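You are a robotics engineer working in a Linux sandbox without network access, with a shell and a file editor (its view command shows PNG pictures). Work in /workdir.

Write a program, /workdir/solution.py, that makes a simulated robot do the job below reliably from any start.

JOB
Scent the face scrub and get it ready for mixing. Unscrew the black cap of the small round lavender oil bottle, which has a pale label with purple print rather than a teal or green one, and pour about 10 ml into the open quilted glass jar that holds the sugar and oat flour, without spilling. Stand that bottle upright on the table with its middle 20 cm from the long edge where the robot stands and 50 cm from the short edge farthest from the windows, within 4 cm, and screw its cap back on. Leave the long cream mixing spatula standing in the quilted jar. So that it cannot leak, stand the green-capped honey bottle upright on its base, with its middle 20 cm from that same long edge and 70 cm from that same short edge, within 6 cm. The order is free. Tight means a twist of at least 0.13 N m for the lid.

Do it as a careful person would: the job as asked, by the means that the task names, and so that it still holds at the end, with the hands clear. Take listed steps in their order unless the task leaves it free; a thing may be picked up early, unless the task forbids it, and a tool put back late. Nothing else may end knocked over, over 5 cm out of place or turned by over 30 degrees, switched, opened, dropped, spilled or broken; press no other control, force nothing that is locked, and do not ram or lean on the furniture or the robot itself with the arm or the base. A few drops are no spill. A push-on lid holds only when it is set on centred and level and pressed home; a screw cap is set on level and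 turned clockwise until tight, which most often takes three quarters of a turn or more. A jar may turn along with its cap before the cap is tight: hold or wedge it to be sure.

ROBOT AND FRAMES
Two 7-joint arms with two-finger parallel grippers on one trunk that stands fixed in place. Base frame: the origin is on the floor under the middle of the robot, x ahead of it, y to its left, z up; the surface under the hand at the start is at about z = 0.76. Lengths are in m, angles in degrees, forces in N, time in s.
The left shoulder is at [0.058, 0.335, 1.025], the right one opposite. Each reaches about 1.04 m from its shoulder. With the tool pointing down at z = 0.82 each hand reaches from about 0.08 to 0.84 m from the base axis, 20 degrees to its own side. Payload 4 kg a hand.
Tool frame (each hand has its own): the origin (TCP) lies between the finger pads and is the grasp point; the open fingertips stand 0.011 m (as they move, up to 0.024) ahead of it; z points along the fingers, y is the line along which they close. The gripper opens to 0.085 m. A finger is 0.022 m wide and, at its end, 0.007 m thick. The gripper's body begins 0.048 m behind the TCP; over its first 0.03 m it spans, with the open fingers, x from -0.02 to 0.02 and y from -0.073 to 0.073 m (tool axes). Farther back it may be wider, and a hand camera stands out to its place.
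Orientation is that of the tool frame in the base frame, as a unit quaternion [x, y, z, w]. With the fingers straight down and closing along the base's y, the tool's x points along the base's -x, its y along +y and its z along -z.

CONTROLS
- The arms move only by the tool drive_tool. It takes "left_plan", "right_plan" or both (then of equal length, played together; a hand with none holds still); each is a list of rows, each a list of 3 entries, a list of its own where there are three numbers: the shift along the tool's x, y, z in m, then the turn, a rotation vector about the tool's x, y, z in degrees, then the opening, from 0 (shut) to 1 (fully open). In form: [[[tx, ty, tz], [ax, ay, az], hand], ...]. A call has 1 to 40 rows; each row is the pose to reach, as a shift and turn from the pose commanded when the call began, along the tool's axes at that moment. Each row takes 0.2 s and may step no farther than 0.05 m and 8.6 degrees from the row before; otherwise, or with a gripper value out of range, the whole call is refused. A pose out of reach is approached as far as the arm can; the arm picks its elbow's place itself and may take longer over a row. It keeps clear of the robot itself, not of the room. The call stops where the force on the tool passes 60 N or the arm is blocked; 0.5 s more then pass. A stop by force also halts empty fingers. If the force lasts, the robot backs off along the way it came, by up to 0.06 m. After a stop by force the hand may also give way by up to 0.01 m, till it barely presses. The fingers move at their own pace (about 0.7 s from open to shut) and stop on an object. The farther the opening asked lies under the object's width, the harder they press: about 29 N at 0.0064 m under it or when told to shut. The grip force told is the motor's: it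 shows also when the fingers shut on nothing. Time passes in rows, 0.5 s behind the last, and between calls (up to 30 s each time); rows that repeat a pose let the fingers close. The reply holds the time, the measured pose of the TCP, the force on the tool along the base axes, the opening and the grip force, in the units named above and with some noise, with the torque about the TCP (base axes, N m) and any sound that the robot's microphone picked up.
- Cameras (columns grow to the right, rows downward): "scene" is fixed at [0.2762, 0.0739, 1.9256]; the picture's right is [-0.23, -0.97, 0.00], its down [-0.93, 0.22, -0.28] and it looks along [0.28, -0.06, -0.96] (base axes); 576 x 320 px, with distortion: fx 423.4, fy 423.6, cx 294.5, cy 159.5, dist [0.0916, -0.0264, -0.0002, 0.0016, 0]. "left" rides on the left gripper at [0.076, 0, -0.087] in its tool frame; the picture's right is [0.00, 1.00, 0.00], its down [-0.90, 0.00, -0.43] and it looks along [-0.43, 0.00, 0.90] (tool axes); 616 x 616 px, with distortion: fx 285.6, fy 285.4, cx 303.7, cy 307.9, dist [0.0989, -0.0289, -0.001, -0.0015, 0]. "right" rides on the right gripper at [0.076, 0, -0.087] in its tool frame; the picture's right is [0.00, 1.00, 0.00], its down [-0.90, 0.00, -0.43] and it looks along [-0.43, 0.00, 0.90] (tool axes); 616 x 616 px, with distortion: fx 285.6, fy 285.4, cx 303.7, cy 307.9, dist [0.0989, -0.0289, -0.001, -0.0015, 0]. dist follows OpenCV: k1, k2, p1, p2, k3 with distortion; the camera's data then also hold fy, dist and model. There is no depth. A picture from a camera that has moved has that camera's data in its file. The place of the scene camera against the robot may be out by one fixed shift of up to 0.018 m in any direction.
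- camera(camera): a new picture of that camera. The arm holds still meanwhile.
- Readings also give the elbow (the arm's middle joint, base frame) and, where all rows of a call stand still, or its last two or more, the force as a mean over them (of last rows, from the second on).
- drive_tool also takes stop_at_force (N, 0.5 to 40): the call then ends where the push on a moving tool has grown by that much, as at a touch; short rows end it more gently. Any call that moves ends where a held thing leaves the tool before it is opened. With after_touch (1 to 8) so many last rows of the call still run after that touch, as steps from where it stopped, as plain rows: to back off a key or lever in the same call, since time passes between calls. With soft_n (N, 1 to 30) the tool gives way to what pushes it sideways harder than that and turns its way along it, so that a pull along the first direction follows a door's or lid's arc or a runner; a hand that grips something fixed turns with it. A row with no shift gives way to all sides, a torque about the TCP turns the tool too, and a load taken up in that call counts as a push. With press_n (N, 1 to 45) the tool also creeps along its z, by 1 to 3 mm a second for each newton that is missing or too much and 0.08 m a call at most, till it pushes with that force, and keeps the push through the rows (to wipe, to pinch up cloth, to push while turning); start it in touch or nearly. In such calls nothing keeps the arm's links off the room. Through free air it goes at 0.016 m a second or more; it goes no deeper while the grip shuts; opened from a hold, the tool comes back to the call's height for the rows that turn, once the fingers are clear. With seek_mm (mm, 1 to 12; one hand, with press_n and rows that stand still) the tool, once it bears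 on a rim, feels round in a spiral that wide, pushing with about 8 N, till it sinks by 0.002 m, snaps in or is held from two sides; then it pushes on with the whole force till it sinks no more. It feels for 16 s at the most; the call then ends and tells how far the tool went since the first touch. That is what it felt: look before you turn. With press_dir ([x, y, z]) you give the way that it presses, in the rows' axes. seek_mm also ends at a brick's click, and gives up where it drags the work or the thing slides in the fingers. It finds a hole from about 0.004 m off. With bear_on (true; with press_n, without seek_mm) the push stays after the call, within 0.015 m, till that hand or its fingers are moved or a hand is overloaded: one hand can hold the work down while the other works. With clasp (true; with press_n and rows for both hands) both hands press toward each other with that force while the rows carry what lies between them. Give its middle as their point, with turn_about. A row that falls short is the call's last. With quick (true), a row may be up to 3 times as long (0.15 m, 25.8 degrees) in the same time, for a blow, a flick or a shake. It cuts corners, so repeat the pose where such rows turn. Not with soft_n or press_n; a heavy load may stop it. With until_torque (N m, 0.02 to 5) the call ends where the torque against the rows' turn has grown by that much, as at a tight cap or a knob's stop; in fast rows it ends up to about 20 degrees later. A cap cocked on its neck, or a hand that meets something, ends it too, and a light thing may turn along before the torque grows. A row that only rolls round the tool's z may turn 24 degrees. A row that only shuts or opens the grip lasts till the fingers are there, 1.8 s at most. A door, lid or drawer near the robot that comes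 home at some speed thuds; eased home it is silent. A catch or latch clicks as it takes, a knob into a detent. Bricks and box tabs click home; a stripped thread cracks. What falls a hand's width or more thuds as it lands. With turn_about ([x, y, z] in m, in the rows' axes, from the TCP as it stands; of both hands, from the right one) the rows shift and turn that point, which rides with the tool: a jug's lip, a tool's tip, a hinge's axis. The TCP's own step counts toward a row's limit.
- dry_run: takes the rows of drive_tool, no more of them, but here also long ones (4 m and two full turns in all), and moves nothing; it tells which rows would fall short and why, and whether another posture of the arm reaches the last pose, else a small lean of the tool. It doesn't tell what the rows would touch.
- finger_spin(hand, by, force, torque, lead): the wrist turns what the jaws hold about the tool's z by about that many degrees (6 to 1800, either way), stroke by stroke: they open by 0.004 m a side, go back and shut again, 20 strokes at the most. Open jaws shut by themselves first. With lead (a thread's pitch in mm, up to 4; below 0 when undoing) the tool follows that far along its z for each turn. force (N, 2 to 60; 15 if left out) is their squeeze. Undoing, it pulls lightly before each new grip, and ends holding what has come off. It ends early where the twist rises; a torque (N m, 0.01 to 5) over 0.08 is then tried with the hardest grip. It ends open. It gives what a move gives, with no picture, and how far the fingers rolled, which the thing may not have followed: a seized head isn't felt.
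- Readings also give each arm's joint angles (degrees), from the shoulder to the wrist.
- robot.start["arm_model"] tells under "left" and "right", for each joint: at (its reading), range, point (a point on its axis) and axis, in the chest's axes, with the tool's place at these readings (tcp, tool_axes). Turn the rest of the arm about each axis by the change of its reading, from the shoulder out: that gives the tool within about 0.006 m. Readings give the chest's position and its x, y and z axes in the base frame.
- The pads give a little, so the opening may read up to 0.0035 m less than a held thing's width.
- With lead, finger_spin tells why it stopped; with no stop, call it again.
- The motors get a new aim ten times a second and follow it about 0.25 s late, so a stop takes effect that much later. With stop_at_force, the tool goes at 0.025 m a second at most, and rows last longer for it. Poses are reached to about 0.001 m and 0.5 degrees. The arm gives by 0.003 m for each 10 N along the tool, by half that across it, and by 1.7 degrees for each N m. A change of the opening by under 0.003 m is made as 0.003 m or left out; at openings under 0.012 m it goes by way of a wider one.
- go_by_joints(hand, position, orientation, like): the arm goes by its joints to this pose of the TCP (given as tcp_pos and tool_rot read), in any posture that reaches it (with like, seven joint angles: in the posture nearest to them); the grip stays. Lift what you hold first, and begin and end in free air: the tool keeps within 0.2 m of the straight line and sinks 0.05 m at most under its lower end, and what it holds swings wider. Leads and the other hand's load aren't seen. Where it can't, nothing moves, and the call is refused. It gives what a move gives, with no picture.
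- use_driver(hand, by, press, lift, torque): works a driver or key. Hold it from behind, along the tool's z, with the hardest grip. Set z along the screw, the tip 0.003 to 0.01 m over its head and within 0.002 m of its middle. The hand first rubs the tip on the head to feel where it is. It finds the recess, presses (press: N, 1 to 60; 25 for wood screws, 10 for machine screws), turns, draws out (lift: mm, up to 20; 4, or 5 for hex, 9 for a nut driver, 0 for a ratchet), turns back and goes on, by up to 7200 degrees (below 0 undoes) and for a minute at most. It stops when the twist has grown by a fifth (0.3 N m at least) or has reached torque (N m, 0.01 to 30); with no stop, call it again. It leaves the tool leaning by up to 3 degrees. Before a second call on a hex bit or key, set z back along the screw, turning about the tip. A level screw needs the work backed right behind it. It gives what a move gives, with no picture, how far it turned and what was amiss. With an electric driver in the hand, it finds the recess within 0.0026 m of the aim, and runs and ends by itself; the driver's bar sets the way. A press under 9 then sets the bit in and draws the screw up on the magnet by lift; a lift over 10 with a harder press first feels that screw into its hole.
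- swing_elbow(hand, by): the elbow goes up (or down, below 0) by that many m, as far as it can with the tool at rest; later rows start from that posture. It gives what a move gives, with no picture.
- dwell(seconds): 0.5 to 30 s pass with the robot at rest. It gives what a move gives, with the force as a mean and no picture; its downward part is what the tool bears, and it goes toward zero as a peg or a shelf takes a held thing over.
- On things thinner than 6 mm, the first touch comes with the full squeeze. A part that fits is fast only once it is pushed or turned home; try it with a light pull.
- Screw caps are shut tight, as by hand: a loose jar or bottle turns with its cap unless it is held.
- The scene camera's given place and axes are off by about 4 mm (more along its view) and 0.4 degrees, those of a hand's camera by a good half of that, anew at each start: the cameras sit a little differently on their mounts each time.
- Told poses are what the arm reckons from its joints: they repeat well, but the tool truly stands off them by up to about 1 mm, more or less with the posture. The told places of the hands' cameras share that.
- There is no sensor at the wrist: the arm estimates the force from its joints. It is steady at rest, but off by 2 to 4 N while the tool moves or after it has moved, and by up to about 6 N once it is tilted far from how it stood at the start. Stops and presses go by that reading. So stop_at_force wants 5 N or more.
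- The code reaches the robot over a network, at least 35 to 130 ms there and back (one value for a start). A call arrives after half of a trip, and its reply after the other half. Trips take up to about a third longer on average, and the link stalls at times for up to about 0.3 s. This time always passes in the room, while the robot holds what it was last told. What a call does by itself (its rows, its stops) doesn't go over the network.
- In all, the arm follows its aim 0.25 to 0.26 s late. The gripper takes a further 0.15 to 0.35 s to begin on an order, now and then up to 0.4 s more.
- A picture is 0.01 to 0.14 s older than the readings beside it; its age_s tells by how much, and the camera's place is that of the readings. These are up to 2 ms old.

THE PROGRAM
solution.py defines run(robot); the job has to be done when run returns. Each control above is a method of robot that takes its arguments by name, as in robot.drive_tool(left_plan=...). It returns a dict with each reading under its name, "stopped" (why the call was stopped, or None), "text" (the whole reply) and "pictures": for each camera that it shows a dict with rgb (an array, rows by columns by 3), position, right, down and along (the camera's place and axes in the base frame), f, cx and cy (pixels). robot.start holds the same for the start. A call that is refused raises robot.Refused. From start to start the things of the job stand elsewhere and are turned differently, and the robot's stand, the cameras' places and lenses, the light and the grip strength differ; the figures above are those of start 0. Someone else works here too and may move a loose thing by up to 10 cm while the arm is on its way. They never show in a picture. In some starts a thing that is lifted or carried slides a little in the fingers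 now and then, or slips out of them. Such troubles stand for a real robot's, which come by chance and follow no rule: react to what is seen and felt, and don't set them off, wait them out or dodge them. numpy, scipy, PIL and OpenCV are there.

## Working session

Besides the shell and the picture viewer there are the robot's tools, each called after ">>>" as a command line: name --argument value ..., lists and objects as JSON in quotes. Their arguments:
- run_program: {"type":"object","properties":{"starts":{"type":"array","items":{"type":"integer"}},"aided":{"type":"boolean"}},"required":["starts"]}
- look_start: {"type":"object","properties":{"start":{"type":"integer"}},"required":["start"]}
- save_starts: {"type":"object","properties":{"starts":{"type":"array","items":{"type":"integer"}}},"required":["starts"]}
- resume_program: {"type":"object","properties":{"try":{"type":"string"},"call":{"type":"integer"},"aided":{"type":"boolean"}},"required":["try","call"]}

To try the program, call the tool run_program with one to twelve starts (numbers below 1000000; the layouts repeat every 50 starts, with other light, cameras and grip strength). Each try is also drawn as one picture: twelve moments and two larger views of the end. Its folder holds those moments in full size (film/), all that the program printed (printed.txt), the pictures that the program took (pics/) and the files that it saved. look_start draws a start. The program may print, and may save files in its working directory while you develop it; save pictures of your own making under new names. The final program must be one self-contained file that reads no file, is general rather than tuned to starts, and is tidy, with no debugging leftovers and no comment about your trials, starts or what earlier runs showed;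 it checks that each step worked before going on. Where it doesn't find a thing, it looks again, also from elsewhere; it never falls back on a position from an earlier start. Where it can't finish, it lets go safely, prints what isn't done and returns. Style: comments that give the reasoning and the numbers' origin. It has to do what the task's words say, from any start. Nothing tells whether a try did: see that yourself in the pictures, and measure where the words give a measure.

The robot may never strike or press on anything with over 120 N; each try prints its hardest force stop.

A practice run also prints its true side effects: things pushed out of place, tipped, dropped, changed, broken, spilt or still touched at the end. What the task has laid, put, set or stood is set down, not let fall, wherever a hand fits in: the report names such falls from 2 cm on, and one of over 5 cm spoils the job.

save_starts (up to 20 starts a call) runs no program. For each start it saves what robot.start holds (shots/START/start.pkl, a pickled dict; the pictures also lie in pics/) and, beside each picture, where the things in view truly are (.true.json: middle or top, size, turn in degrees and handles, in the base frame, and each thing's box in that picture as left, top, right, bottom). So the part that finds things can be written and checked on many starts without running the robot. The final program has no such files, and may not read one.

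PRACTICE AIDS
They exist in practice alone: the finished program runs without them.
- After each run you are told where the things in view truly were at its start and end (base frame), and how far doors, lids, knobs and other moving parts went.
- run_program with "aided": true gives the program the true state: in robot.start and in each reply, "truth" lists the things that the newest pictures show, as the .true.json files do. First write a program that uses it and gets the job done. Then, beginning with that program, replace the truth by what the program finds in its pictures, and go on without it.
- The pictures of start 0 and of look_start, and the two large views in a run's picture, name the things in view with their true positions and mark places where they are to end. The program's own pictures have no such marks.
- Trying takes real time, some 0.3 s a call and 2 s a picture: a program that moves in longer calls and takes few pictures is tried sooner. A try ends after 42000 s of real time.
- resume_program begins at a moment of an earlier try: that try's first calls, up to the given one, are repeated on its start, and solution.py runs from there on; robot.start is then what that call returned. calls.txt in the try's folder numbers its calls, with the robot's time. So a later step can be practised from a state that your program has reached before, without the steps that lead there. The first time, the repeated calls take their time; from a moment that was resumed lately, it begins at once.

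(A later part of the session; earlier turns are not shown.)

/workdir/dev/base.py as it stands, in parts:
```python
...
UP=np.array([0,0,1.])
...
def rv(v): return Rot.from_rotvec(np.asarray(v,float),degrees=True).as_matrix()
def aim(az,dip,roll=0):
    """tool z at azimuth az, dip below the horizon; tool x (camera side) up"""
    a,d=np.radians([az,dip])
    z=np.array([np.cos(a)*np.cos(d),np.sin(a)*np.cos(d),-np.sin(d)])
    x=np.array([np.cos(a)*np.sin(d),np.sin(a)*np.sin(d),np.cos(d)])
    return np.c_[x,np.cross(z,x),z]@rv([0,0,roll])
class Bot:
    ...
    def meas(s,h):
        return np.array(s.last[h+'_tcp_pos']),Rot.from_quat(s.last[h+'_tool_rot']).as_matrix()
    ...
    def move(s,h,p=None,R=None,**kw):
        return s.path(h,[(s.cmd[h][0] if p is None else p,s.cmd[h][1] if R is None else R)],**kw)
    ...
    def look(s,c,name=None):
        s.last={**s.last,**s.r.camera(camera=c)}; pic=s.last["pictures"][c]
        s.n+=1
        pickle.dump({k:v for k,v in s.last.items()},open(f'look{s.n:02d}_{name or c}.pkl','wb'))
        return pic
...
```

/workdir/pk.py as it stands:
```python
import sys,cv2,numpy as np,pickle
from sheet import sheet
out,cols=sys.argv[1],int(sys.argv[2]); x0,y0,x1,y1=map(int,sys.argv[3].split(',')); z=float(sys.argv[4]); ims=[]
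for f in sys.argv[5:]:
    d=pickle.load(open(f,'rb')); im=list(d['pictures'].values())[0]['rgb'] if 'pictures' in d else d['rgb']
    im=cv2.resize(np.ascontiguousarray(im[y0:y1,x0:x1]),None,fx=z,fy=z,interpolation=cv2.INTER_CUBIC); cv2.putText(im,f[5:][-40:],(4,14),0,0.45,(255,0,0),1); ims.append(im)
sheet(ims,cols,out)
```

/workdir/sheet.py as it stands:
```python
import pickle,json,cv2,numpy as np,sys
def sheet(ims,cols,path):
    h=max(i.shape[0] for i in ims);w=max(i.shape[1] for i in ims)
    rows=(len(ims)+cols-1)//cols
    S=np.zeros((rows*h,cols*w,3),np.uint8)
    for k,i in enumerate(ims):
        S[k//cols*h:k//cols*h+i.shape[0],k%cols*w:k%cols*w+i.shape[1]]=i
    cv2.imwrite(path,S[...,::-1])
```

View /workdir/v/a.png

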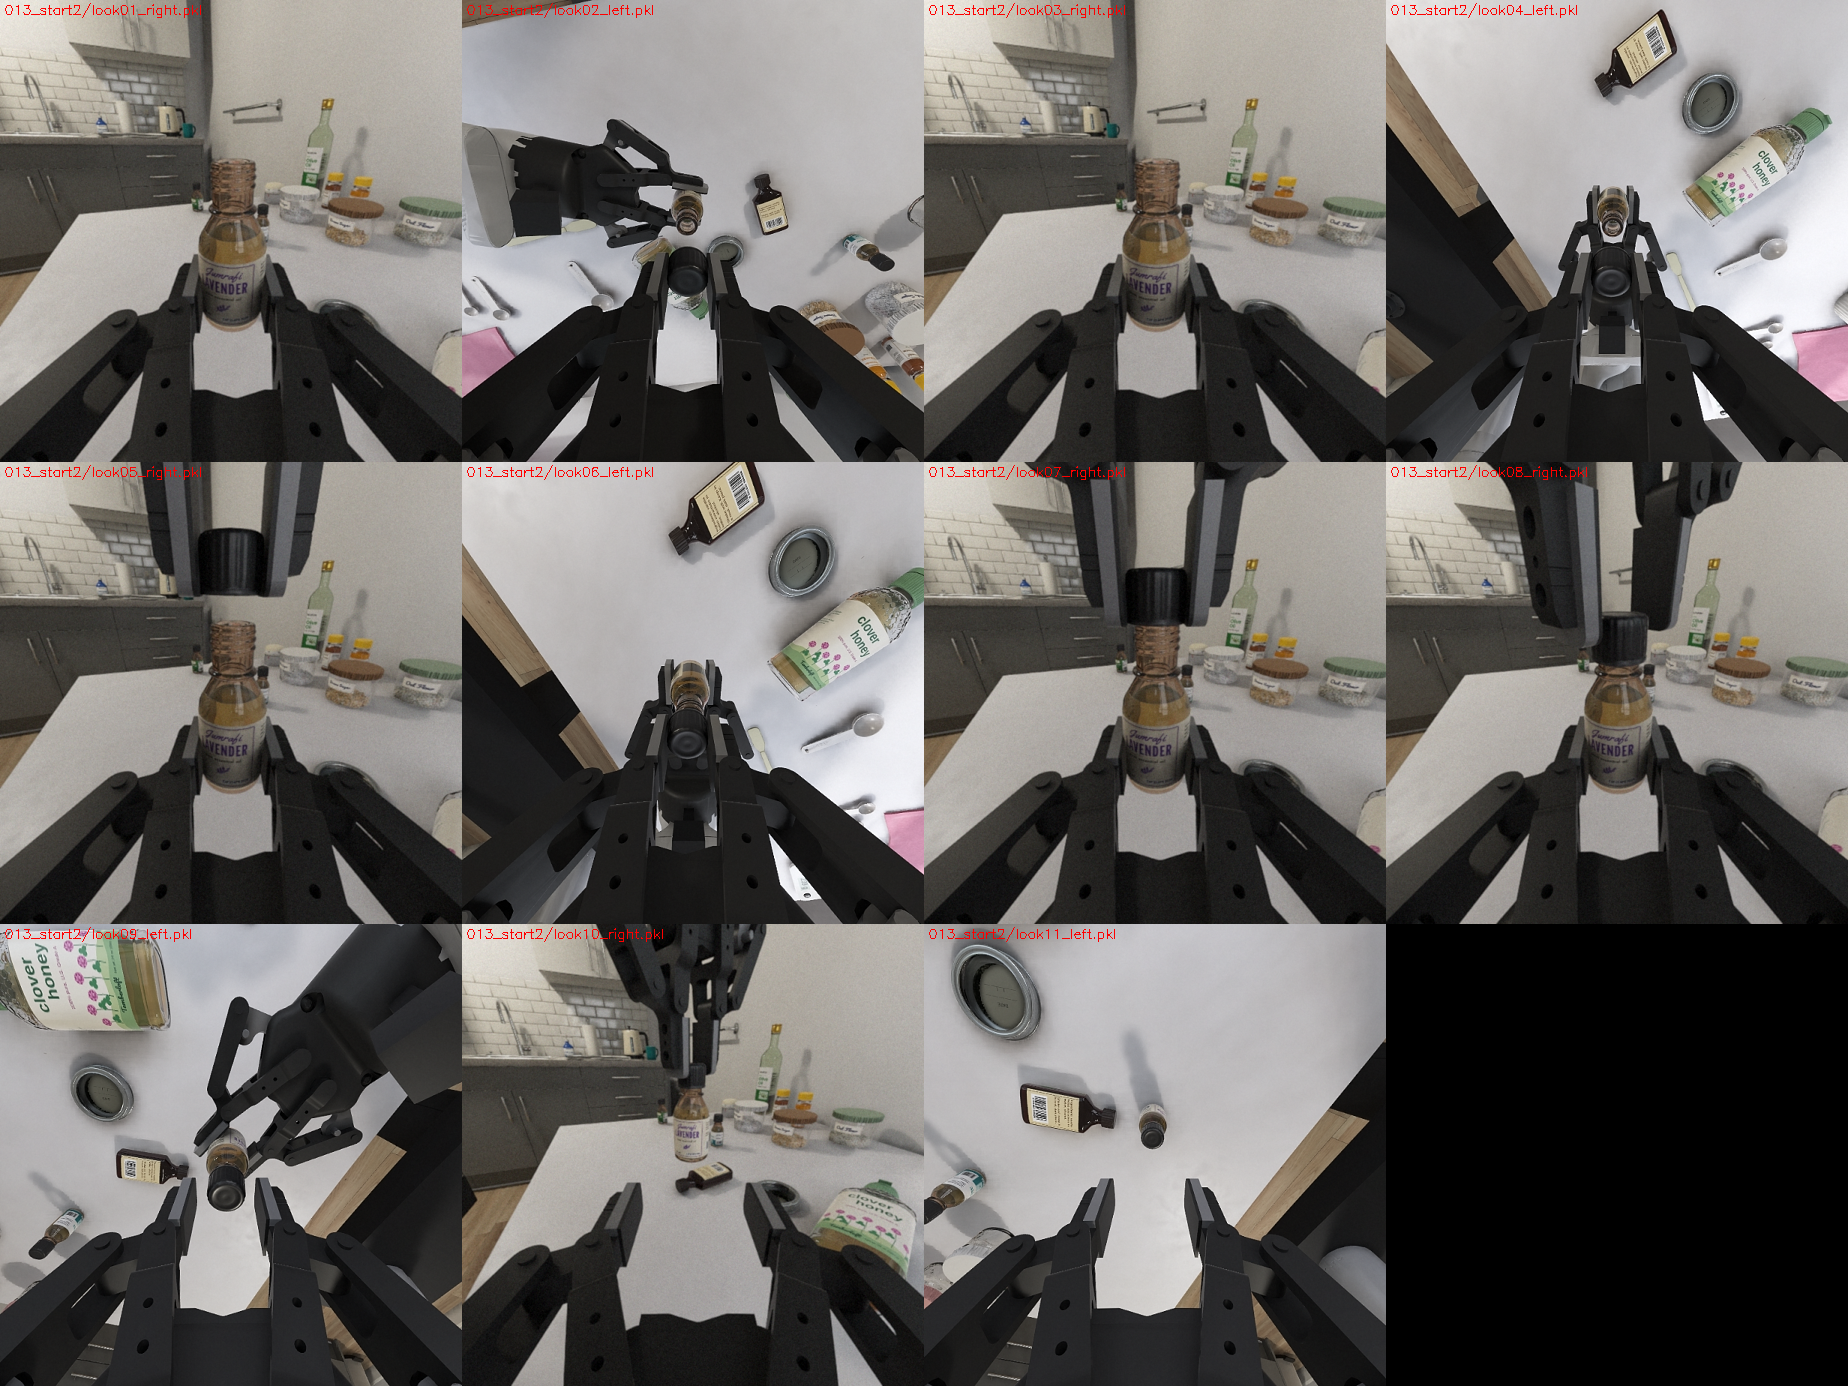

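```bash
cd /workdir; cat > dev/e10.py <<'E'
def tr(b,*names):
    for t in b.last.get('truth',[]):
        if t['name'] in names and t['centre'][2]>0.88: print('   TRUTH',t['name'],t['centre'],t['yaw'],t['tilt'])
def run(robot):
    r=robot.dwell(seconds=0.5); robot.start.update(r)
    b=Bot(robot); b.op={'left':0,'right':0}
    c=np.array([0.5205,0.0995,0.9927]); 
    for off,tilt in (((0,0),0),((0.002,0),0),((-0.003,0.001),0),((0.0,0.004),0),((0.001,0),4),((0.0,0.001),-8)):
        R=rv(np.array([-np.sin(1.22),np.cos(1.22),0])*tilt)@aim(70,90)
        p=c+[off[0],off[1],0]-UP*0.024-R[:,2]*0.024
        print('=====',off,tilt)
        b.move('left',p+UP*0.012,R); b.move('left',p+UP*0.002,R,step=0.005); b.look('right'); tr(b,'lavender oil bottle','lid')
        t0=b.last['clock']
        b.last=robot.drive_tool(left_plan=[[[0,0,0],[0,0,0],0]]*3,press_n=8,seek_mm=5)
        print('SEEK',b.last['clock']-t0,b.last['stopped'],[l for l in b.last['text'].split('\n') if not l.startswith(('left','right','chest','clock'))],b.last['left_tcp_pos'],b.last['left_ft_force'],b.last['right_ft_force'])
        b.cmd['left']=b.meas('left'); b.look('right'); tr(b,'lavender oil bottle','lid')
        if tilt!=-8: b.move('left',b.cmd['left'][0]+UP*0.025,step=0.01)
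    b.last=robot.finger_spin(hand='left',by=720,force=30,lead=3,torque=0.2); print(b.last['text'][-200:]); b.cmd['left']=b.meas('left'); print(b.cmd['left'][0])
    b.look('right'); tr(b,'lavender oil bottle','lid')
E
cat dev/base.py dev/kin.py dev/e10.py > solution.py
```

```text
(no output)
```

>>> resume_program --try "013_start2" --call 33 --aided true

```text
start 2: the program ran to its end; ended at 223 s after 38 calls; force stops 0; side effects: vanilla tipped; scrub jar was pushed out of place; vanilla was pushed out of place; lavender oil is still touched; picture: runs/014_start2/film.png
truly, at the start (base frame, m): lavender oil bottle middle [0.735, 0.315, 0.8], turned -80.0 degrees; quilted glass jar middle [0.872, -0.099, 0.811], turned 82.0 degrees; mixing spatula middle [0.585, -0.169, 0.762], turned 95.0 degrees; honey bottle middle [0.716, 0.041, 0.788], turned -66.0 degrees; large measuring spoon middle [0.715, -0.142, 0.769], turned 20.0 degrees; lid middle [0.615, 0.625, 0.834], turned -70.0 degrees
truly, at the end (base frame, m): lavender oil bottle middle [0.519, 0.097, 0.913], turned -33.0 degrees; quilted glass jar middle [0.7, -0.56, 0.829], turned 52.0 degrees; mixing spatula middle [0.585, -0.169, 0.762], turned 95.0 degrees; honey bottle middle [0.716, 0.041, 0.788], turned -66.0 degrees; lid middle [0.519, 0.096, 0.948], turned 142.0 degrees; vanilla cap middle [0.55, 0.221, 0.773], turned -78.0 degrees; vanilla extract bottle middle [0.596, 0.231, 0.773], turned -78.0 degrees; metal screw band middle [0.685, 0.148, 0.768], turned -60.0 degrees; flat metal lid middle [0.685, 0.148, 0.761], turned -76.0 degrees; honey cap middle [0.793, 0.075, 0.788], turned -66.0 degrees; honey flip lid middle [0.805, 0.08, 0.789], turned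 to 0.0 degrees (shut 0.0, open 165.0); large measuring spoon middle [0.715, -0.142, 0.769], turned 20.0 degrees; lid middle [0.7, 0.385, 0.834], turned -105.0 degrees; tea tree oil bottle middle [0.7, 0.385, 0.8], turned -105.0 degrees; gift jar lid middle [0.655, 0.5, 0.811], turned -90.0 degrees; brown sugar tub lid middle [0.885, 0.335, 0.832], turned -76.0 degrees
truly, parts that move: honey flip lid turns from 0 (shut) to 165 (open) degrees: 0 at the start, 0 to 0 on the way, 0 at the end

move left t 161.1 p [0.5222 0.1008 1.0031] err [ 0.0001 -0.0003 -0.0015] 0.3 F [0.9, 0.1, 0.7] T [-0.05, 0.02, -0.11] w 0.0232 31.0 q [40.2, 31.0, 27.9, 75.4, -18.3, 77.4, -81.4] None []
move left t 162.2 p [0.5221 0.1011 0.9935] err [ 0.      0.     -0.0011] 0.3 F [-0.5, -0.1, 1.2] T [-0.05, -0.25, 0.18] w 0.0232 30.4 q [40.2, 31.3, 27.8, 76.7, -18.5, 75.9, -81.1] None []
   TRUTH lavender oil bottle [0.52, 0.099, 0.919] -35.0 3
   TRUTH lid [0.522, 0.102, 0.979] 143.0 5
SEEK 16.700000000000017 stopped in row 3 (left hand): it sank and bears again, or is held from two sides; the commanded pose is now the measured one ['the left tool went since the first touch: [-0.0012, 0.0027, -0.0107]', 'stopped in row 3 (left hand): it sank and bears again, or is held from two sides; the commanded pose is now the measured one'] [0.5205, 0.1028, 0.9669] [1.2, -0.2, 2.8] [0.4, -1.5, -4.3]
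   TRUTH lavender oil bottle [0.52, 0.1, 0.917] -35.0 5
   TRUTH lid [0.521, 0.103, 0.954] 145.0 5
move left t 180.3 p [0.5208 0.1022 0.9911] err [ 0.0003 -0.0006 -0.0008] 0.1 F [2.0, -0.3, -0.8] T [-0.02, 0.02, -0.19] w 0.0232 31.2 q [39.4, 30.7, 26.8, 78.0, -18.6, 74.6, -80.3] None []
===== (0.0, 0.001) -8
move left t 181.2 p [0.5193 0.0974 1.0037] err [-0.0001  0.     -0.0008] 0.3 F [1.2, 0.6, -0.6] T [-0.18, 0.03, 0.08] w 0.0232 31.3 q [48.6, 32.7, 30.6, 73.6, -8.3, 78.1, -90.2] None []
move left t 182.4 p [0.5191 0.0966 0.9938] err [-0.0003 -0.0008 -0.0007] 0.3 F [2.1, -1.3, 0.3] T [0.1, 0.11, 0.17] w 0.0232 31.0 q [48.6, 32.9, 30.4, 74.9, -8.5, 76.4, -90.2] None []
   TRUTH lavender oil bottle [0.52, 0.099, 0.916] -35.0 5
   TRUTH lid [0.52, 0.1, 0.982] 145.0 7
SEEK 8.599999999999994 stopped in row 3 (left hand): it sank and bears again, or is held from two sides; the commanded pose is now the measured one ['the left tool went since the first touch: [-0.0015, -0.0005, -0.0091]', 'stopped in row 3 (left hand): it sank and bears again, or is held from two sides; the commanded pose is now the measured one'] [0.5192, 0.0985, 0.967] [0.8, 1.0, 2.5] [0.2, -1.5, -3.7]
   TRUTH lavender oil bottle [0.52, 0.099, 0.914] -35.0 4
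   TRUTH lid [0.52, 0.101, 0.955] 145.0 7
]
chest position: [0.0001, 0.0001, 1.0249]
chest axes: [[1.0, 0.0, 0.0], [0.0, 1.0, 0.0], [0.0, 0.0, 1.0]]
fingers rolled: 313.0
strokes: 5
stopped: the twist at the wrist rose to the torque asked for
[0.52   0.0946 0.9648]
   TRUTH lavender oil bottle [0.519, 0.097, 0.913] -33.0 2
   TRUTH lid [0.519, 0.096, 0.948] 142.0 2
```

```bash
cd /workdir; grep -v '^move' runs/014_start2/printed.txt | cut -c1-500
```

```text
===== (0, 0) 0
   TRUTH lavender oil bottle [0.521, 0.1, 0.931] -38.0 0
   TRUTH lid [0.521, 0.101, 0.98] 141.0 1
SEEK 8.299999999999997 stopped in row 3 (left hand): it sank and bears again, or is held from two sides; the commanded pose is now the measured one ['the left tool went since the first touch: [-0.0016, -0.0019, -0.0109]', 'stopped in row 3 (left hand): it sank and bears again, or is held from two sides; the commanded pose is now the measured one'] [0.5195, 0.0969, 0.9818] [0.6, 1.3, 2.9] [-1.2, -1.7, -4.4]
   TRUTH lavender oil bottle [0.521, 0.1, 0.93] -38.0 1
   TRUTH lid [0.52, 0.099, 0.967] 141.0 1
===== (0.002, 0) 0
   TRUTH lavender oil bottle [0.521, 0.1, 0.929] -38.0 1
   TRUTH lid [0.523, 0.102, 0.979] 142.0 1
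SEEK 14.800000000000011 stopped in row 3 (left hand): it sank and bears again, or is held from two sides; the commanded pose is now the measured one ['the left tool went since the first touch: [-0.003, -0.0011, -0.01]', 'stopped in row 3 (left hand): it sank and bears again, or is held from two sides; the commanded pose is now the measured one'] [0.5201, 0.0985, 0.9795] [2.2, -0.5, 3.4] [-0.3, -2.1, -4.6]
   TRUTH lavender oil bottle [0.521, 0.1, 0.927] -37.0 1
   TRUTH lid [0.52, 0.1, 0.965] 142.0 1
===== (-0.003, 0.001) 0
   TRUTH lavender oil bottle [0.521, 0.1, 0.926] -37.0 1
   TRUTH lid [0.517, 0.102, 0.979] 142.0 1
SEEK 14.299999999999983 stopped in row 3 (left hand): it sank and bears again, or is held from two sides; the commanded pose is now the measured one ['the left tool went since the first touch: [0.0029, 0.002, -0.0095]', 'stopped in row 3 (left hand): it sank and bears again, or is held from two sides; the commanded pose is now the measured one'] [0.5204, 0.1018, 0.9775] [0.8, 1.6, 2.5] [0.2, -1.9, -4.2]
   TRUTH lavender oil bottle [0.521, 0.102, 0.925] -37.0 2
   TRUTH lid [0.521, 0.103, 0.963] 142.0 2
===== (0.0, 0.004) 0
   TRUTH lavender oil bottle [0.521, 0.101, 0.924] -37.0 2
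   TRUTH lid [0.521, 0.105, 0.979] 143.0 1
SEEK 12.200000000000017 stopped in row 3 (left hand): it sank and bears again, or is held from two sides; the commanded pose is now the measured one ['the left tool went since the first touch: [-0.0011, -0.0009, -0.0097]', 'stopped in row 3 (left hand): it sank and bears again, or is held from two sides; the commanded pose is now the measured one'] [0.5198, 0.1021, 0.9755] [3.5, 0.2, 3.5] [0.0, -1.7, -5.2]
   TRUTH lavender oil bottle [0.521, 0.102, 0.923] -36.0 3
   TRUTH lid [0.52, 0.103, 0.961] 142.0 3
===== (0.001, 0) 4
   TRUTH lavender oil bottle [0.52, 0.099, 0.919] -35.0 3
   TRUTH lid [0.522, 0.102, 0.979] 143.0 5
SEEK 16.700000000000017 stopped in row 3 (left hand): it sank and bears again, or is held from two sides; the commanded pose is now the measured one ['the left tool went since the first touch: [-0.0012, 0.0027, -0.0107]', 'stopped in row 3 (left hand): it sank and bears again, or is held from two sides; the commanded pose is now the measured one'] [0.5205, 0.1028, 0.9669] [1.2, -0.2, 2.8] [0.4, -1.5, -4.3]
   TRUTH lavender oil bottle [0.52, 0.1, 0.917] -35.0 5
   TRUTH lid [0.521, 0.103, 0.954] 145.0 5
===== (0.0, 0.001) -8
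   TRUTH lavender oil bottle [0.52, 0.099, 0.916] -35.0 5
   TRUTH lid [0.52, 0.1, 0.982] 145.0 7
SEEK 8.599999999999994 stopped in row 3 (left hand): it sank and bears again, or is held from two sides; the commanded pose is now the measured one ['the left tool went since the first touch: [-0.0015, -0.0005, -0.0091]', 'stopped in row 3 (left hand): it sank and bears again, or is held from two sides; the commanded pose is now the measured one'] [0.5192, 0.0985, 0.967] [0.8, 1.0, 2.5] [0.2, -1.5, -3.7]
   TRUTH lavender oil bottle [0.52, 0.099, 0.914] -35.0 4
   TRUTH lid [0.52, 0.101, 0.955] 145.0 7
]
chest position: [0.0001, 0.0001, 1.0249]
chest axes: [[1.0, 0.0, 0.0], [0.0, 1.0, 0.0], [0.0, 0.0, 1.0]]
fingers rolled: 313.0
strokes: 5
stopped: the twist at the wrist rose to the torque asked for
[0.52   0.0946 0.9648]
   TRUTH lavender oil bottle [0.519, 0.097, 0.913] -33.0 2
   TRUTH lid [0.519, 0.096, 0.948] 142.0 2
```

```bash
cd /workdir; cat > dev/e11.py <<'E'
def tr(b,*names):
    for t in b.last.get('truth',[]):
        if t['name'] in names and t['centre'][2]>0.88: print('   TRUTH',t['name'],t['centre'],t['yaw'],t['tilt'],t['foot_top_z'])
def run(robot):
    r=robot.dwell(seconds=0.5); robot.start.update(r)
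    b=Bot(robot); b.op={'left':0,'right':0}
    R=aim(70,90); p=np.array([0.5205,0.0995,0.9927])
    b.move('left',p+UP*0.002,R,step=0.005)
    b.last=robot.drive_tool(left_plan=[[[0,0,0],[0,0,0],0]]*3,press_n=8,seek_mm=5)
    b.look('right'); tr(b,'lavender oil bottle','lid')
    for tq in (0.06,0.1,0.13,0.2,0.3,0.4,0.6,0.9):
        t0=b.last['clock']
        b.last=robot.finger_spin(hand='left',by=720 if tq<0.1 else 120,force=30,lead=3,torque=tq)
        print('SPIN',tq,b.last['clock']-t0,[l for l in b.last['text'].split('\n') if not l.startswith(('left','right','chest','clock'))],b.last['left_tcp_pos'],b.last['left_wrist_torque'],b.last['right_wrist_torque'],b.last['left_joint angles'][6])
        b.look('right'); tr(b,'lavender oil bottle','lid')
    print([k for k in b.last])
E
cat dev/base.py dev/kin.py dev/e11.py > solution.py
```

```text
(no output)
```

>>> resume_program --try "013_start2" --call 33 --aided true

```text
start 2: the program ran to its end; ended at 229 s after 20 calls; force stops 0; side effects: vanilla tipped; scrub jar was pushed out of place; vanilla was pushed out of place; lavender oil is still touched; picture: runs/015_start2/film.png
truly, at the start (base frame, m): lavender oil bottle middle [0.735, 0.315, 0.8], turned -80.0 degrees; quilted glass jar middle [0.872, -0.099, 0.811], turned 82.0 degrees; mixing spatula middle [0.585, -0.169, 0.762], turned 95.0 degrees; honey bottle middle [0.716, 0.041, 0.788], turned -66.0 degrees; large measuring spoon middle [0.715, -0.142, 0.769], turned 20.0 degrees; lid middle [0.615, 0.625, 0.834], turned -70.0 degrees
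truly, at the end (base frame, m): lavender oil bottle middle [0.52, 0.098, 0.93], turned -36.0 degrees; quilted glass jar middle [0.7, -0.56, 0.829], turned 52.0 degrees; mixing spatula middle [0.585, -0.169, 0.762], turned 95.0 degrees; honey bottle middle [0.716, 0.041, 0.788], turned -66.0 degrees; lid middle [0.52, 0.098, 0.965], turned -128.0 degrees; vanilla cap middle [0.55, 0.221, 0.773], turned -78.0 degrees; vanilla extract bottle middle [0.596, 0.231, 0.773], turned -78.0 degrees; metal screw band middle [0.685, 0.148, 0.768], turned -60.0 degrees; flat metal lid middle [0.685, 0.148, 0.761], turned -76.0 degrees; honey cap middle [0.793, 0.075, 0.788], turned -66.0 degrees; honey flip lid middle [0.805, 0.08, 0.789], turned to 0.0 degrees (shut 0.0, open 165.0); large measuring spoon middle [0.715, -0.142, 0.769], turned 20.0 degrees; lid middle [0.7, 0.385, 0.834], turned -105.0 degrees; tea tree oil bottle middle [0.7, 0.385, 0.8], turned -105.0 degrees; gift jar lid middle [0.655, 0.5, 0.811], turned -90.0 degrees; brown sugar tub lid middle [0.885, 0.335, 0.832], turned -76.0 degrees
truly, parts that move: honey flip lid turns from 0 (shut) to 165 (open) degrees: 0 at the start, 0 to 0 on the way, 0 at the end
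 0.06] 89.7
   TRUTH lavender oil bottle [0.521, 0.1, 0.931] -37.0 1 [0.891, 0.972]
   TRUTH lid [0.52, 0.099, 0.966] -116.0 1 [0.956, 0.975]
SPIN 0.13 11.900000000000006 ['fingers rolled: 2.0', 'strokes: 2', 'stopped: the twist at the wrist rose to the torque asked for'] [0.519, 0.0966, 0.9821] [0.1, 0.2, 0.05] [0.13, 0.22, 0.07] 92.7
   TRUTH lavender oil bottle [0.521, 0.1, 0.931] -37.0 1 [0.891, 0.972]
   TRUTH lid [0.52, 0.099, 0.966] -122.0 1 [0.956, 0.975]
SPIN 0.2 11.900000000000006 ['fingers rolled: 2.0', 'strokes: 2', 'stopped: the twist at the wrist rose to the torque asked for'] [0.5189, 0.0966, 0.9824] [0.13, 0.01, 0.01] [-0.03, 0.42, 0.17] 95.6
   TRUTH lavender oil bottle [0.521, 0.1, 0.931] -37.0 1 [0.891, 0.971]
   TRUTH lid [0.52, 0.099, 0.966] -127.0 1 [0.956, 0.975]
SPIN 0.3 12.0 ['fingers rolled: 1.0', 'strokes: 2', 'stopped: the twist at the wrist rose to the torque asked for'] [0.5192, 0.0964, 0.9827] [0.03, -0.21, 0.05] [0.01, 0.23, 0.12] 99.8
   TRUTH lavender oil bottle [0.521, 0.1, 0.931] -37.0 1 [0.891, 0.972]
   TRUTH lid [0.52, 0.099, 0.966] -127.0 1 [0.956, 0.975]
SPIN 0.4 11.699999999999989 ['fingers rolled: 2.0', 'strokes: 2', 'stopped: the twist at the wrist rose to the torque asked for'] [0.5189, 0.0964, 0.9832] [0.09, -0.27, 0.05] [0.11, 0.12, 0.15] 104.6
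   TRUTH lavender oil bottle [0.521, 0.1, 0.931] -37.0 1 [0.891, 0.971]
   TRUTH lid [0.52, 0.099, 0.966] -127.0 1 [0.956, 0.975]
SPIN 0.6 14.099999999999994 ['fingers rolled: 31.0', 'strokes: 2', 'stopped: the twist at the wrist rose to the torque asked for'] [0.5185, 0.0972, 0.9828] [-0.02, 0.23, 0.02] [0.08, 0.15, 0.09] 141.5
   TRUTH lavender oil bottle [0.52, 0.098, 0.93] -36.0 1 [0.89, 0.971]
   TRUTH lid [0.52, 0.098, 0.965] -128.0 1 [0.956, 0.974]
SPIN 0.9 17.900000000000006 ['fingers rolled: 120.0', 'strokes: 2'] [0.524, 0.098, 0.9821] [-0.4, 0.03, -0.02] [0.05, 0.17, 0.01] 139.2
   TRUTH lavender oil bottle [0.52, 0.098, 0.93] -36.0 1 [0.89, 0.971]
   TRUTH lid [0.52, 0.098, 0.965] -128.0 1 [0.956, 0.974]
['stopped', 'text', 'clock', 'left_tcp_pos', 'left_tool_rot', 'left_ft_force', 'left_mean force', 'left_wrist_torque', 'left_gripper_width', 'left_grasp_force', 'left_joint angles', 'left_elbow', 'right_tcp_pos', 'right_tool_rot', 'right_ft_force', 'right_mean force', 'right_wrist_torque', 'right_gripper_width', 'right_grasp_force', 'right_joint angles', 'right_elbow', 'chest position', 'chest axes', 'fingers rolled', 'strokes', 'truth', 'pictures', 'taken']
```

```bash
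cd /workdir; grep -v '^move' runs/015_start2/printed.txt | cut -c1-500
```

```text
   TRUTH lavender oil bottle [0.521, 0.097, 0.93] -38.0 0 [0.89, 0.97]
   TRUTH lid [0.521, 0.097, 0.967] 142.0 0 [0.958, 0.976]
SPIN 0.06 19.700000000000003 ['fingers rolled: 251.0', 'strokes: 3', 'stopped: the twist at the wrist rose to the torque asked for'] [0.5192, 0.0964, 0.9821] [-0.04, 0.04, -0.06] [0.13, 0.29, 0.08] 88.5
   TRUTH lavender oil bottle [0.521, 0.1, 0.931] -37.0 1 [0.891, 0.972]
   TRUTH lid [0.52, 0.099, 0.966] -113.0 1 [0.956, 0.975]
SPIN 0.1 12.099999999999994 ['fingers rolled: 1.0', 'strokes: 2', 'stopped: the twist at the wrist rose to the torque asked for'] [0.5191, 0.0963, 0.9822] [-0.03, -0.13, -0.07] [0.17, 0.25, 0.06] 89.7
   TRUTH lavender oil bottle [0.521, 0.1, 0.931] -37.0 1 [0.891, 0.972]
   TRUTH lid [0.52, 0.099, 0.966] -116.0 1 [0.956, 0.975]
SPIN 0.13 11.900000000000006 ['fingers rolled: 2.0', 'strokes: 2', 'stopped: the twist at the wrist rose to the torque asked for'] [0.519, 0.0966, 0.9821] [0.1, 0.2, 0.05] [0.13, 0.22, 0.07] 92.7
   TRUTH lavender oil bottle [0.521, 0.1, 0.931] -37.0 1 [0.891, 0.972]
   TRUTH lid [0.52, 0.099, 0.966] -122.0 1 [0.956, 0.975]
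SPIN 0.2 11.900000000000006 ['fingers rolled: 2.0', 'strokes: 2', 'stopped: the twist at the wrist rose to the torque asked for'] [0.5189, 0.0966, 0.9824] [0.13, 0.01, 0.01] [-0.03, 0.42, 0.17] 95.6
   TRUTH lavender oil bottle [0.521, 0.1, 0.931] -37.0 1 [0.891, 0.971]
   TRUTH lid [0.52, 0.099, 0.966] -127.0 1 [0.956, 0.975]
SPIN 0.3 12.0 ['fingers rolled: 1.0', 'strokes: 2', 'stopped: the twist at the wrist rose to the torque asked for'] [0.5192, 0.0964, 0.9827] [0.03, -0.21, 0.05] [0.01, 0.23, 0.12] 99.8
   TRUTH lavender oil bottle [0.521, 0.1, 0.931] -37.0 1 [0.891, 0.972]
   TRUTH lid [0.52, 0.099, 0.966] -127.0 1 [0.956, 0.975]
SPIN 0.4 11.699999999999989 ['fingers rolled: 2.0', 'strokes: 2', 'stopped: the twist at the wrist rose to the torque asked for'] [0.5189, 0.0964, 0.9832] [0.09, -0.27, 0.05] [0.11, 0.12, 0.15] 104.6
   TRUTH lavender oil bottle [0.521, 0.1, 0.931] -37.0 1 [0.891, 0.971]
   TRUTH lid [0.52, 0.099, 0.966] -127.0 1 [0.956, 0.975]
SPIN 0.6 14.099999999999994 ['fingers rolled: 31.0', 'strokes: 2', 'stopped: the twist at the wrist rose to the torque asked for'] [0.5185, 0.0972, 0.9828] [-0.02, 0.23, 0.02] [0.08, 0.15, 0.09] 141.5
   TRUTH lavender oil bottle [0.52, 0.098, 0.93] -36.0 1 [0.89, 0.971]
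   TRUTH lid [0.52, 0.098, 0.965] -128.0 1 [0.956, 0.974]
SPIN 0.9 17.900000000000006 ['fingers rolled: 120.0', 'strokes: 2'] [0.524, 0.098, 0.9821] [-0.4, 0.03, -0.02] [0.05, 0.17, 0.01] 139.2
   TRUTH lavender oil bottle [0.52, 0.098, 0.93] -36.0 1 [0.89, 0.971]
   TRUTH lid [0.52, 0.098, 0.965] -128.0 1 [0.956, 0.974]
['stopped', 'text', 'clock', 'left_tcp_pos', 'left_tool_rot', 'left_ft_force', 'left_mean force', 'left_wrist_torque', 'left_gripper_width', 'left_grasp_force', 'left_joint angles', 'left_elbow', 'right_tcp_pos', 'right_tool_rot', 'right_ft_force', 'right_mean force', 'right_wrist_torque', 'right_gripper_width', 'right_grasp_force', 'right_joint angles', 'right_elbow', 'chest position', 'chest axes', 'fingers rolled', 'strokes', 'truth', 'pictures', 'taken']
```

```bash
cd /workdir; ls runs/011_start2/*.pkl | xargs -n1 basename | tr '\n' ' '; python pk.py v/a.png 7 220,190,400,460 1.5 runs/011_start2/*level.pkl runs/011_start2/*lev20.pkl
```

```text
look01_level.pkl look02_lev20.pkl look03_scale.pkl look04_right.pkl look05_level.pkl look06_lev20.pkl look07_scale.pkl look08_right.pkl look09_level.pkl look10_lev20.pkl look11_scale.pkl look12_right.pkl look13_level.pkl look14_lev20.pkl look15_scale.pkl look16_right.pkl look17_level.pkl look18_lev20.pkl look19_scale.pkl look20_right.pkl look21_level.pkl look22_lev20.pkl look23_scale.pkl look24_right.pkl look25_level.pkl look26_lev20.pkl look27_scale.pkl 
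```

View /workdir/v/a.png

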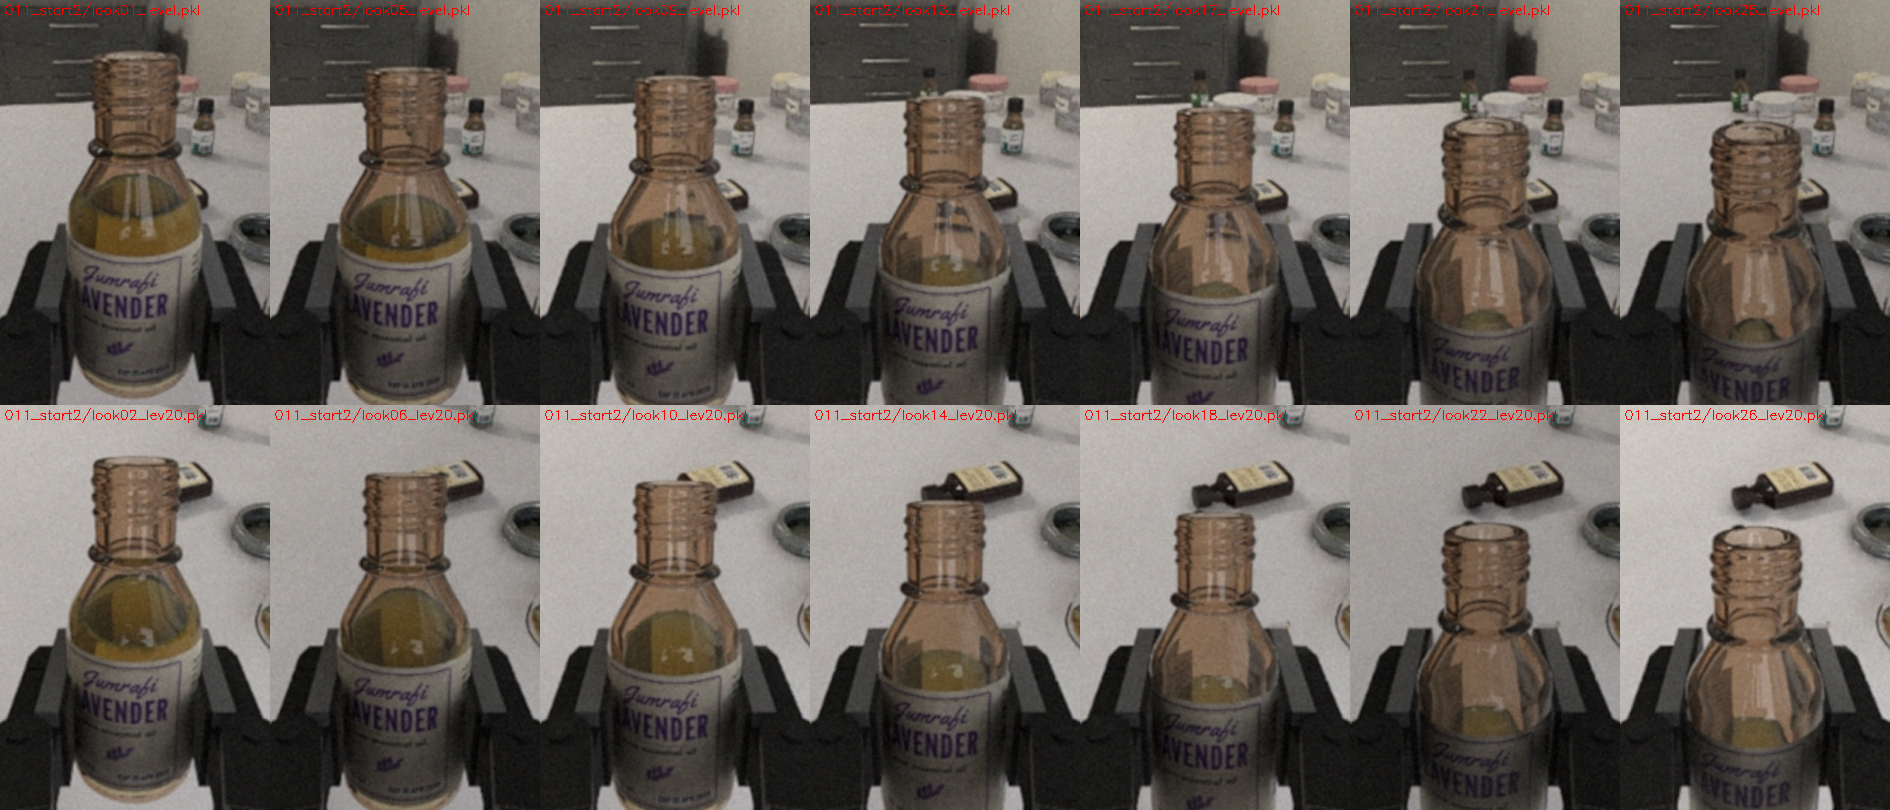

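```bash
cd /workdir; python - <<'E'
import pickle,numpy as np,json,glob
np.set_printoptions(precision=4,suppress=True,linewidth=200)
s=pickle.load(open('shots/0/start.pkl','rb'))
for h in('left','right'):
    m=s['arm_model'][h]
    for k in m: print(h,k,np.array(m[k]).round(4).tolist())
for n in range(40):
    s=pickle.load(open(f'shots/{n}/start.pkl','rb'))
    T={}
    for c in('scene','left','right'):
        for t in json.load(open(f'shots/{n}/pics/000_{c}.true.json'))['things']: T.setdefault(t['name'],t)
    L=np.array(T['lavender oil bottle']['centre'][:2]) if 'lavender oil bottle' in T else np.array(T['honey bottle']['centre'][:2])+[0.019,0.274]
    o=L-[0.785,0.265]
    J=np.array(T['quilted glass jar']['centre'][:2]) if 'quilted glass jar' in T else np.full(2,np.nan); S=T.get('mixing spatula',{'centre':[np.nan]*2,'yaw':0})
    print(n,o.round(3),'jar',J,'dH %.2f dL %.2f'%(np.linalg.norm(J-o-[0.55,-0.05]),np.linalg.norm(J-o-[0.55,0.15])),'sp',S['centre'][:2],S['yaw'],'dSJ %.2f dSH %.2f'%(np.linalg.norm(J-S['centre'][:2]),np.linalg.norm(S['centre'][:2]-o-[0.55,-0.05])),'|',np.array(s['left_tcp_pos']).round(2),np.array(s['right_tcp_pos']).round(2),np.round(s['left_joint angles'][6]),np.round(s['right_joint angles'][6]),np.array(s['left_tool_rot']).round(1))
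E
```

```text
left at [-22.61, 4.76, 25.34, 79.25, -2.05, 96.47, -132.31]
left range [[-175.0, 175.0], [-126.0, 126.0], [-175.0, 175.0], [2.0, 145.0], [-175.0, 175.0], [-117.0, 117.0], [-175.0, 175.0]]
left point [[0.06, 0.33, -0.1284], [0.0579, 0.335, 0.0], [0.0716, 0.3476, 0.2097], [0.0924, 0.35, 0.4191], [0.2367, 0.4988, 0.4422], [0.3078, 0.5764, 0.4541], [0.3078, 0.5762, 0.2867]]
left axis [[0.0, 0.0, -1.0], [-0.3844, 0.9232, 0.0], [0.0766, 0.0319, 0.9966], [-0.7412, 0.6704, 0.0355], [0.6695, 0.7343, 0.1122], [-0.739, 0.6738, 0.0], [-0.0003, -0.0004, -1.0]]Traceback (most recent call last):
  File "<stdin>", line 6, in <module>
numpy._core._exceptions._UFuncOutputCastingError: Cannot cast ufunc 'multiply' output from dtype('float64') to dtype('bool') with casting rule 'same_kind'
```

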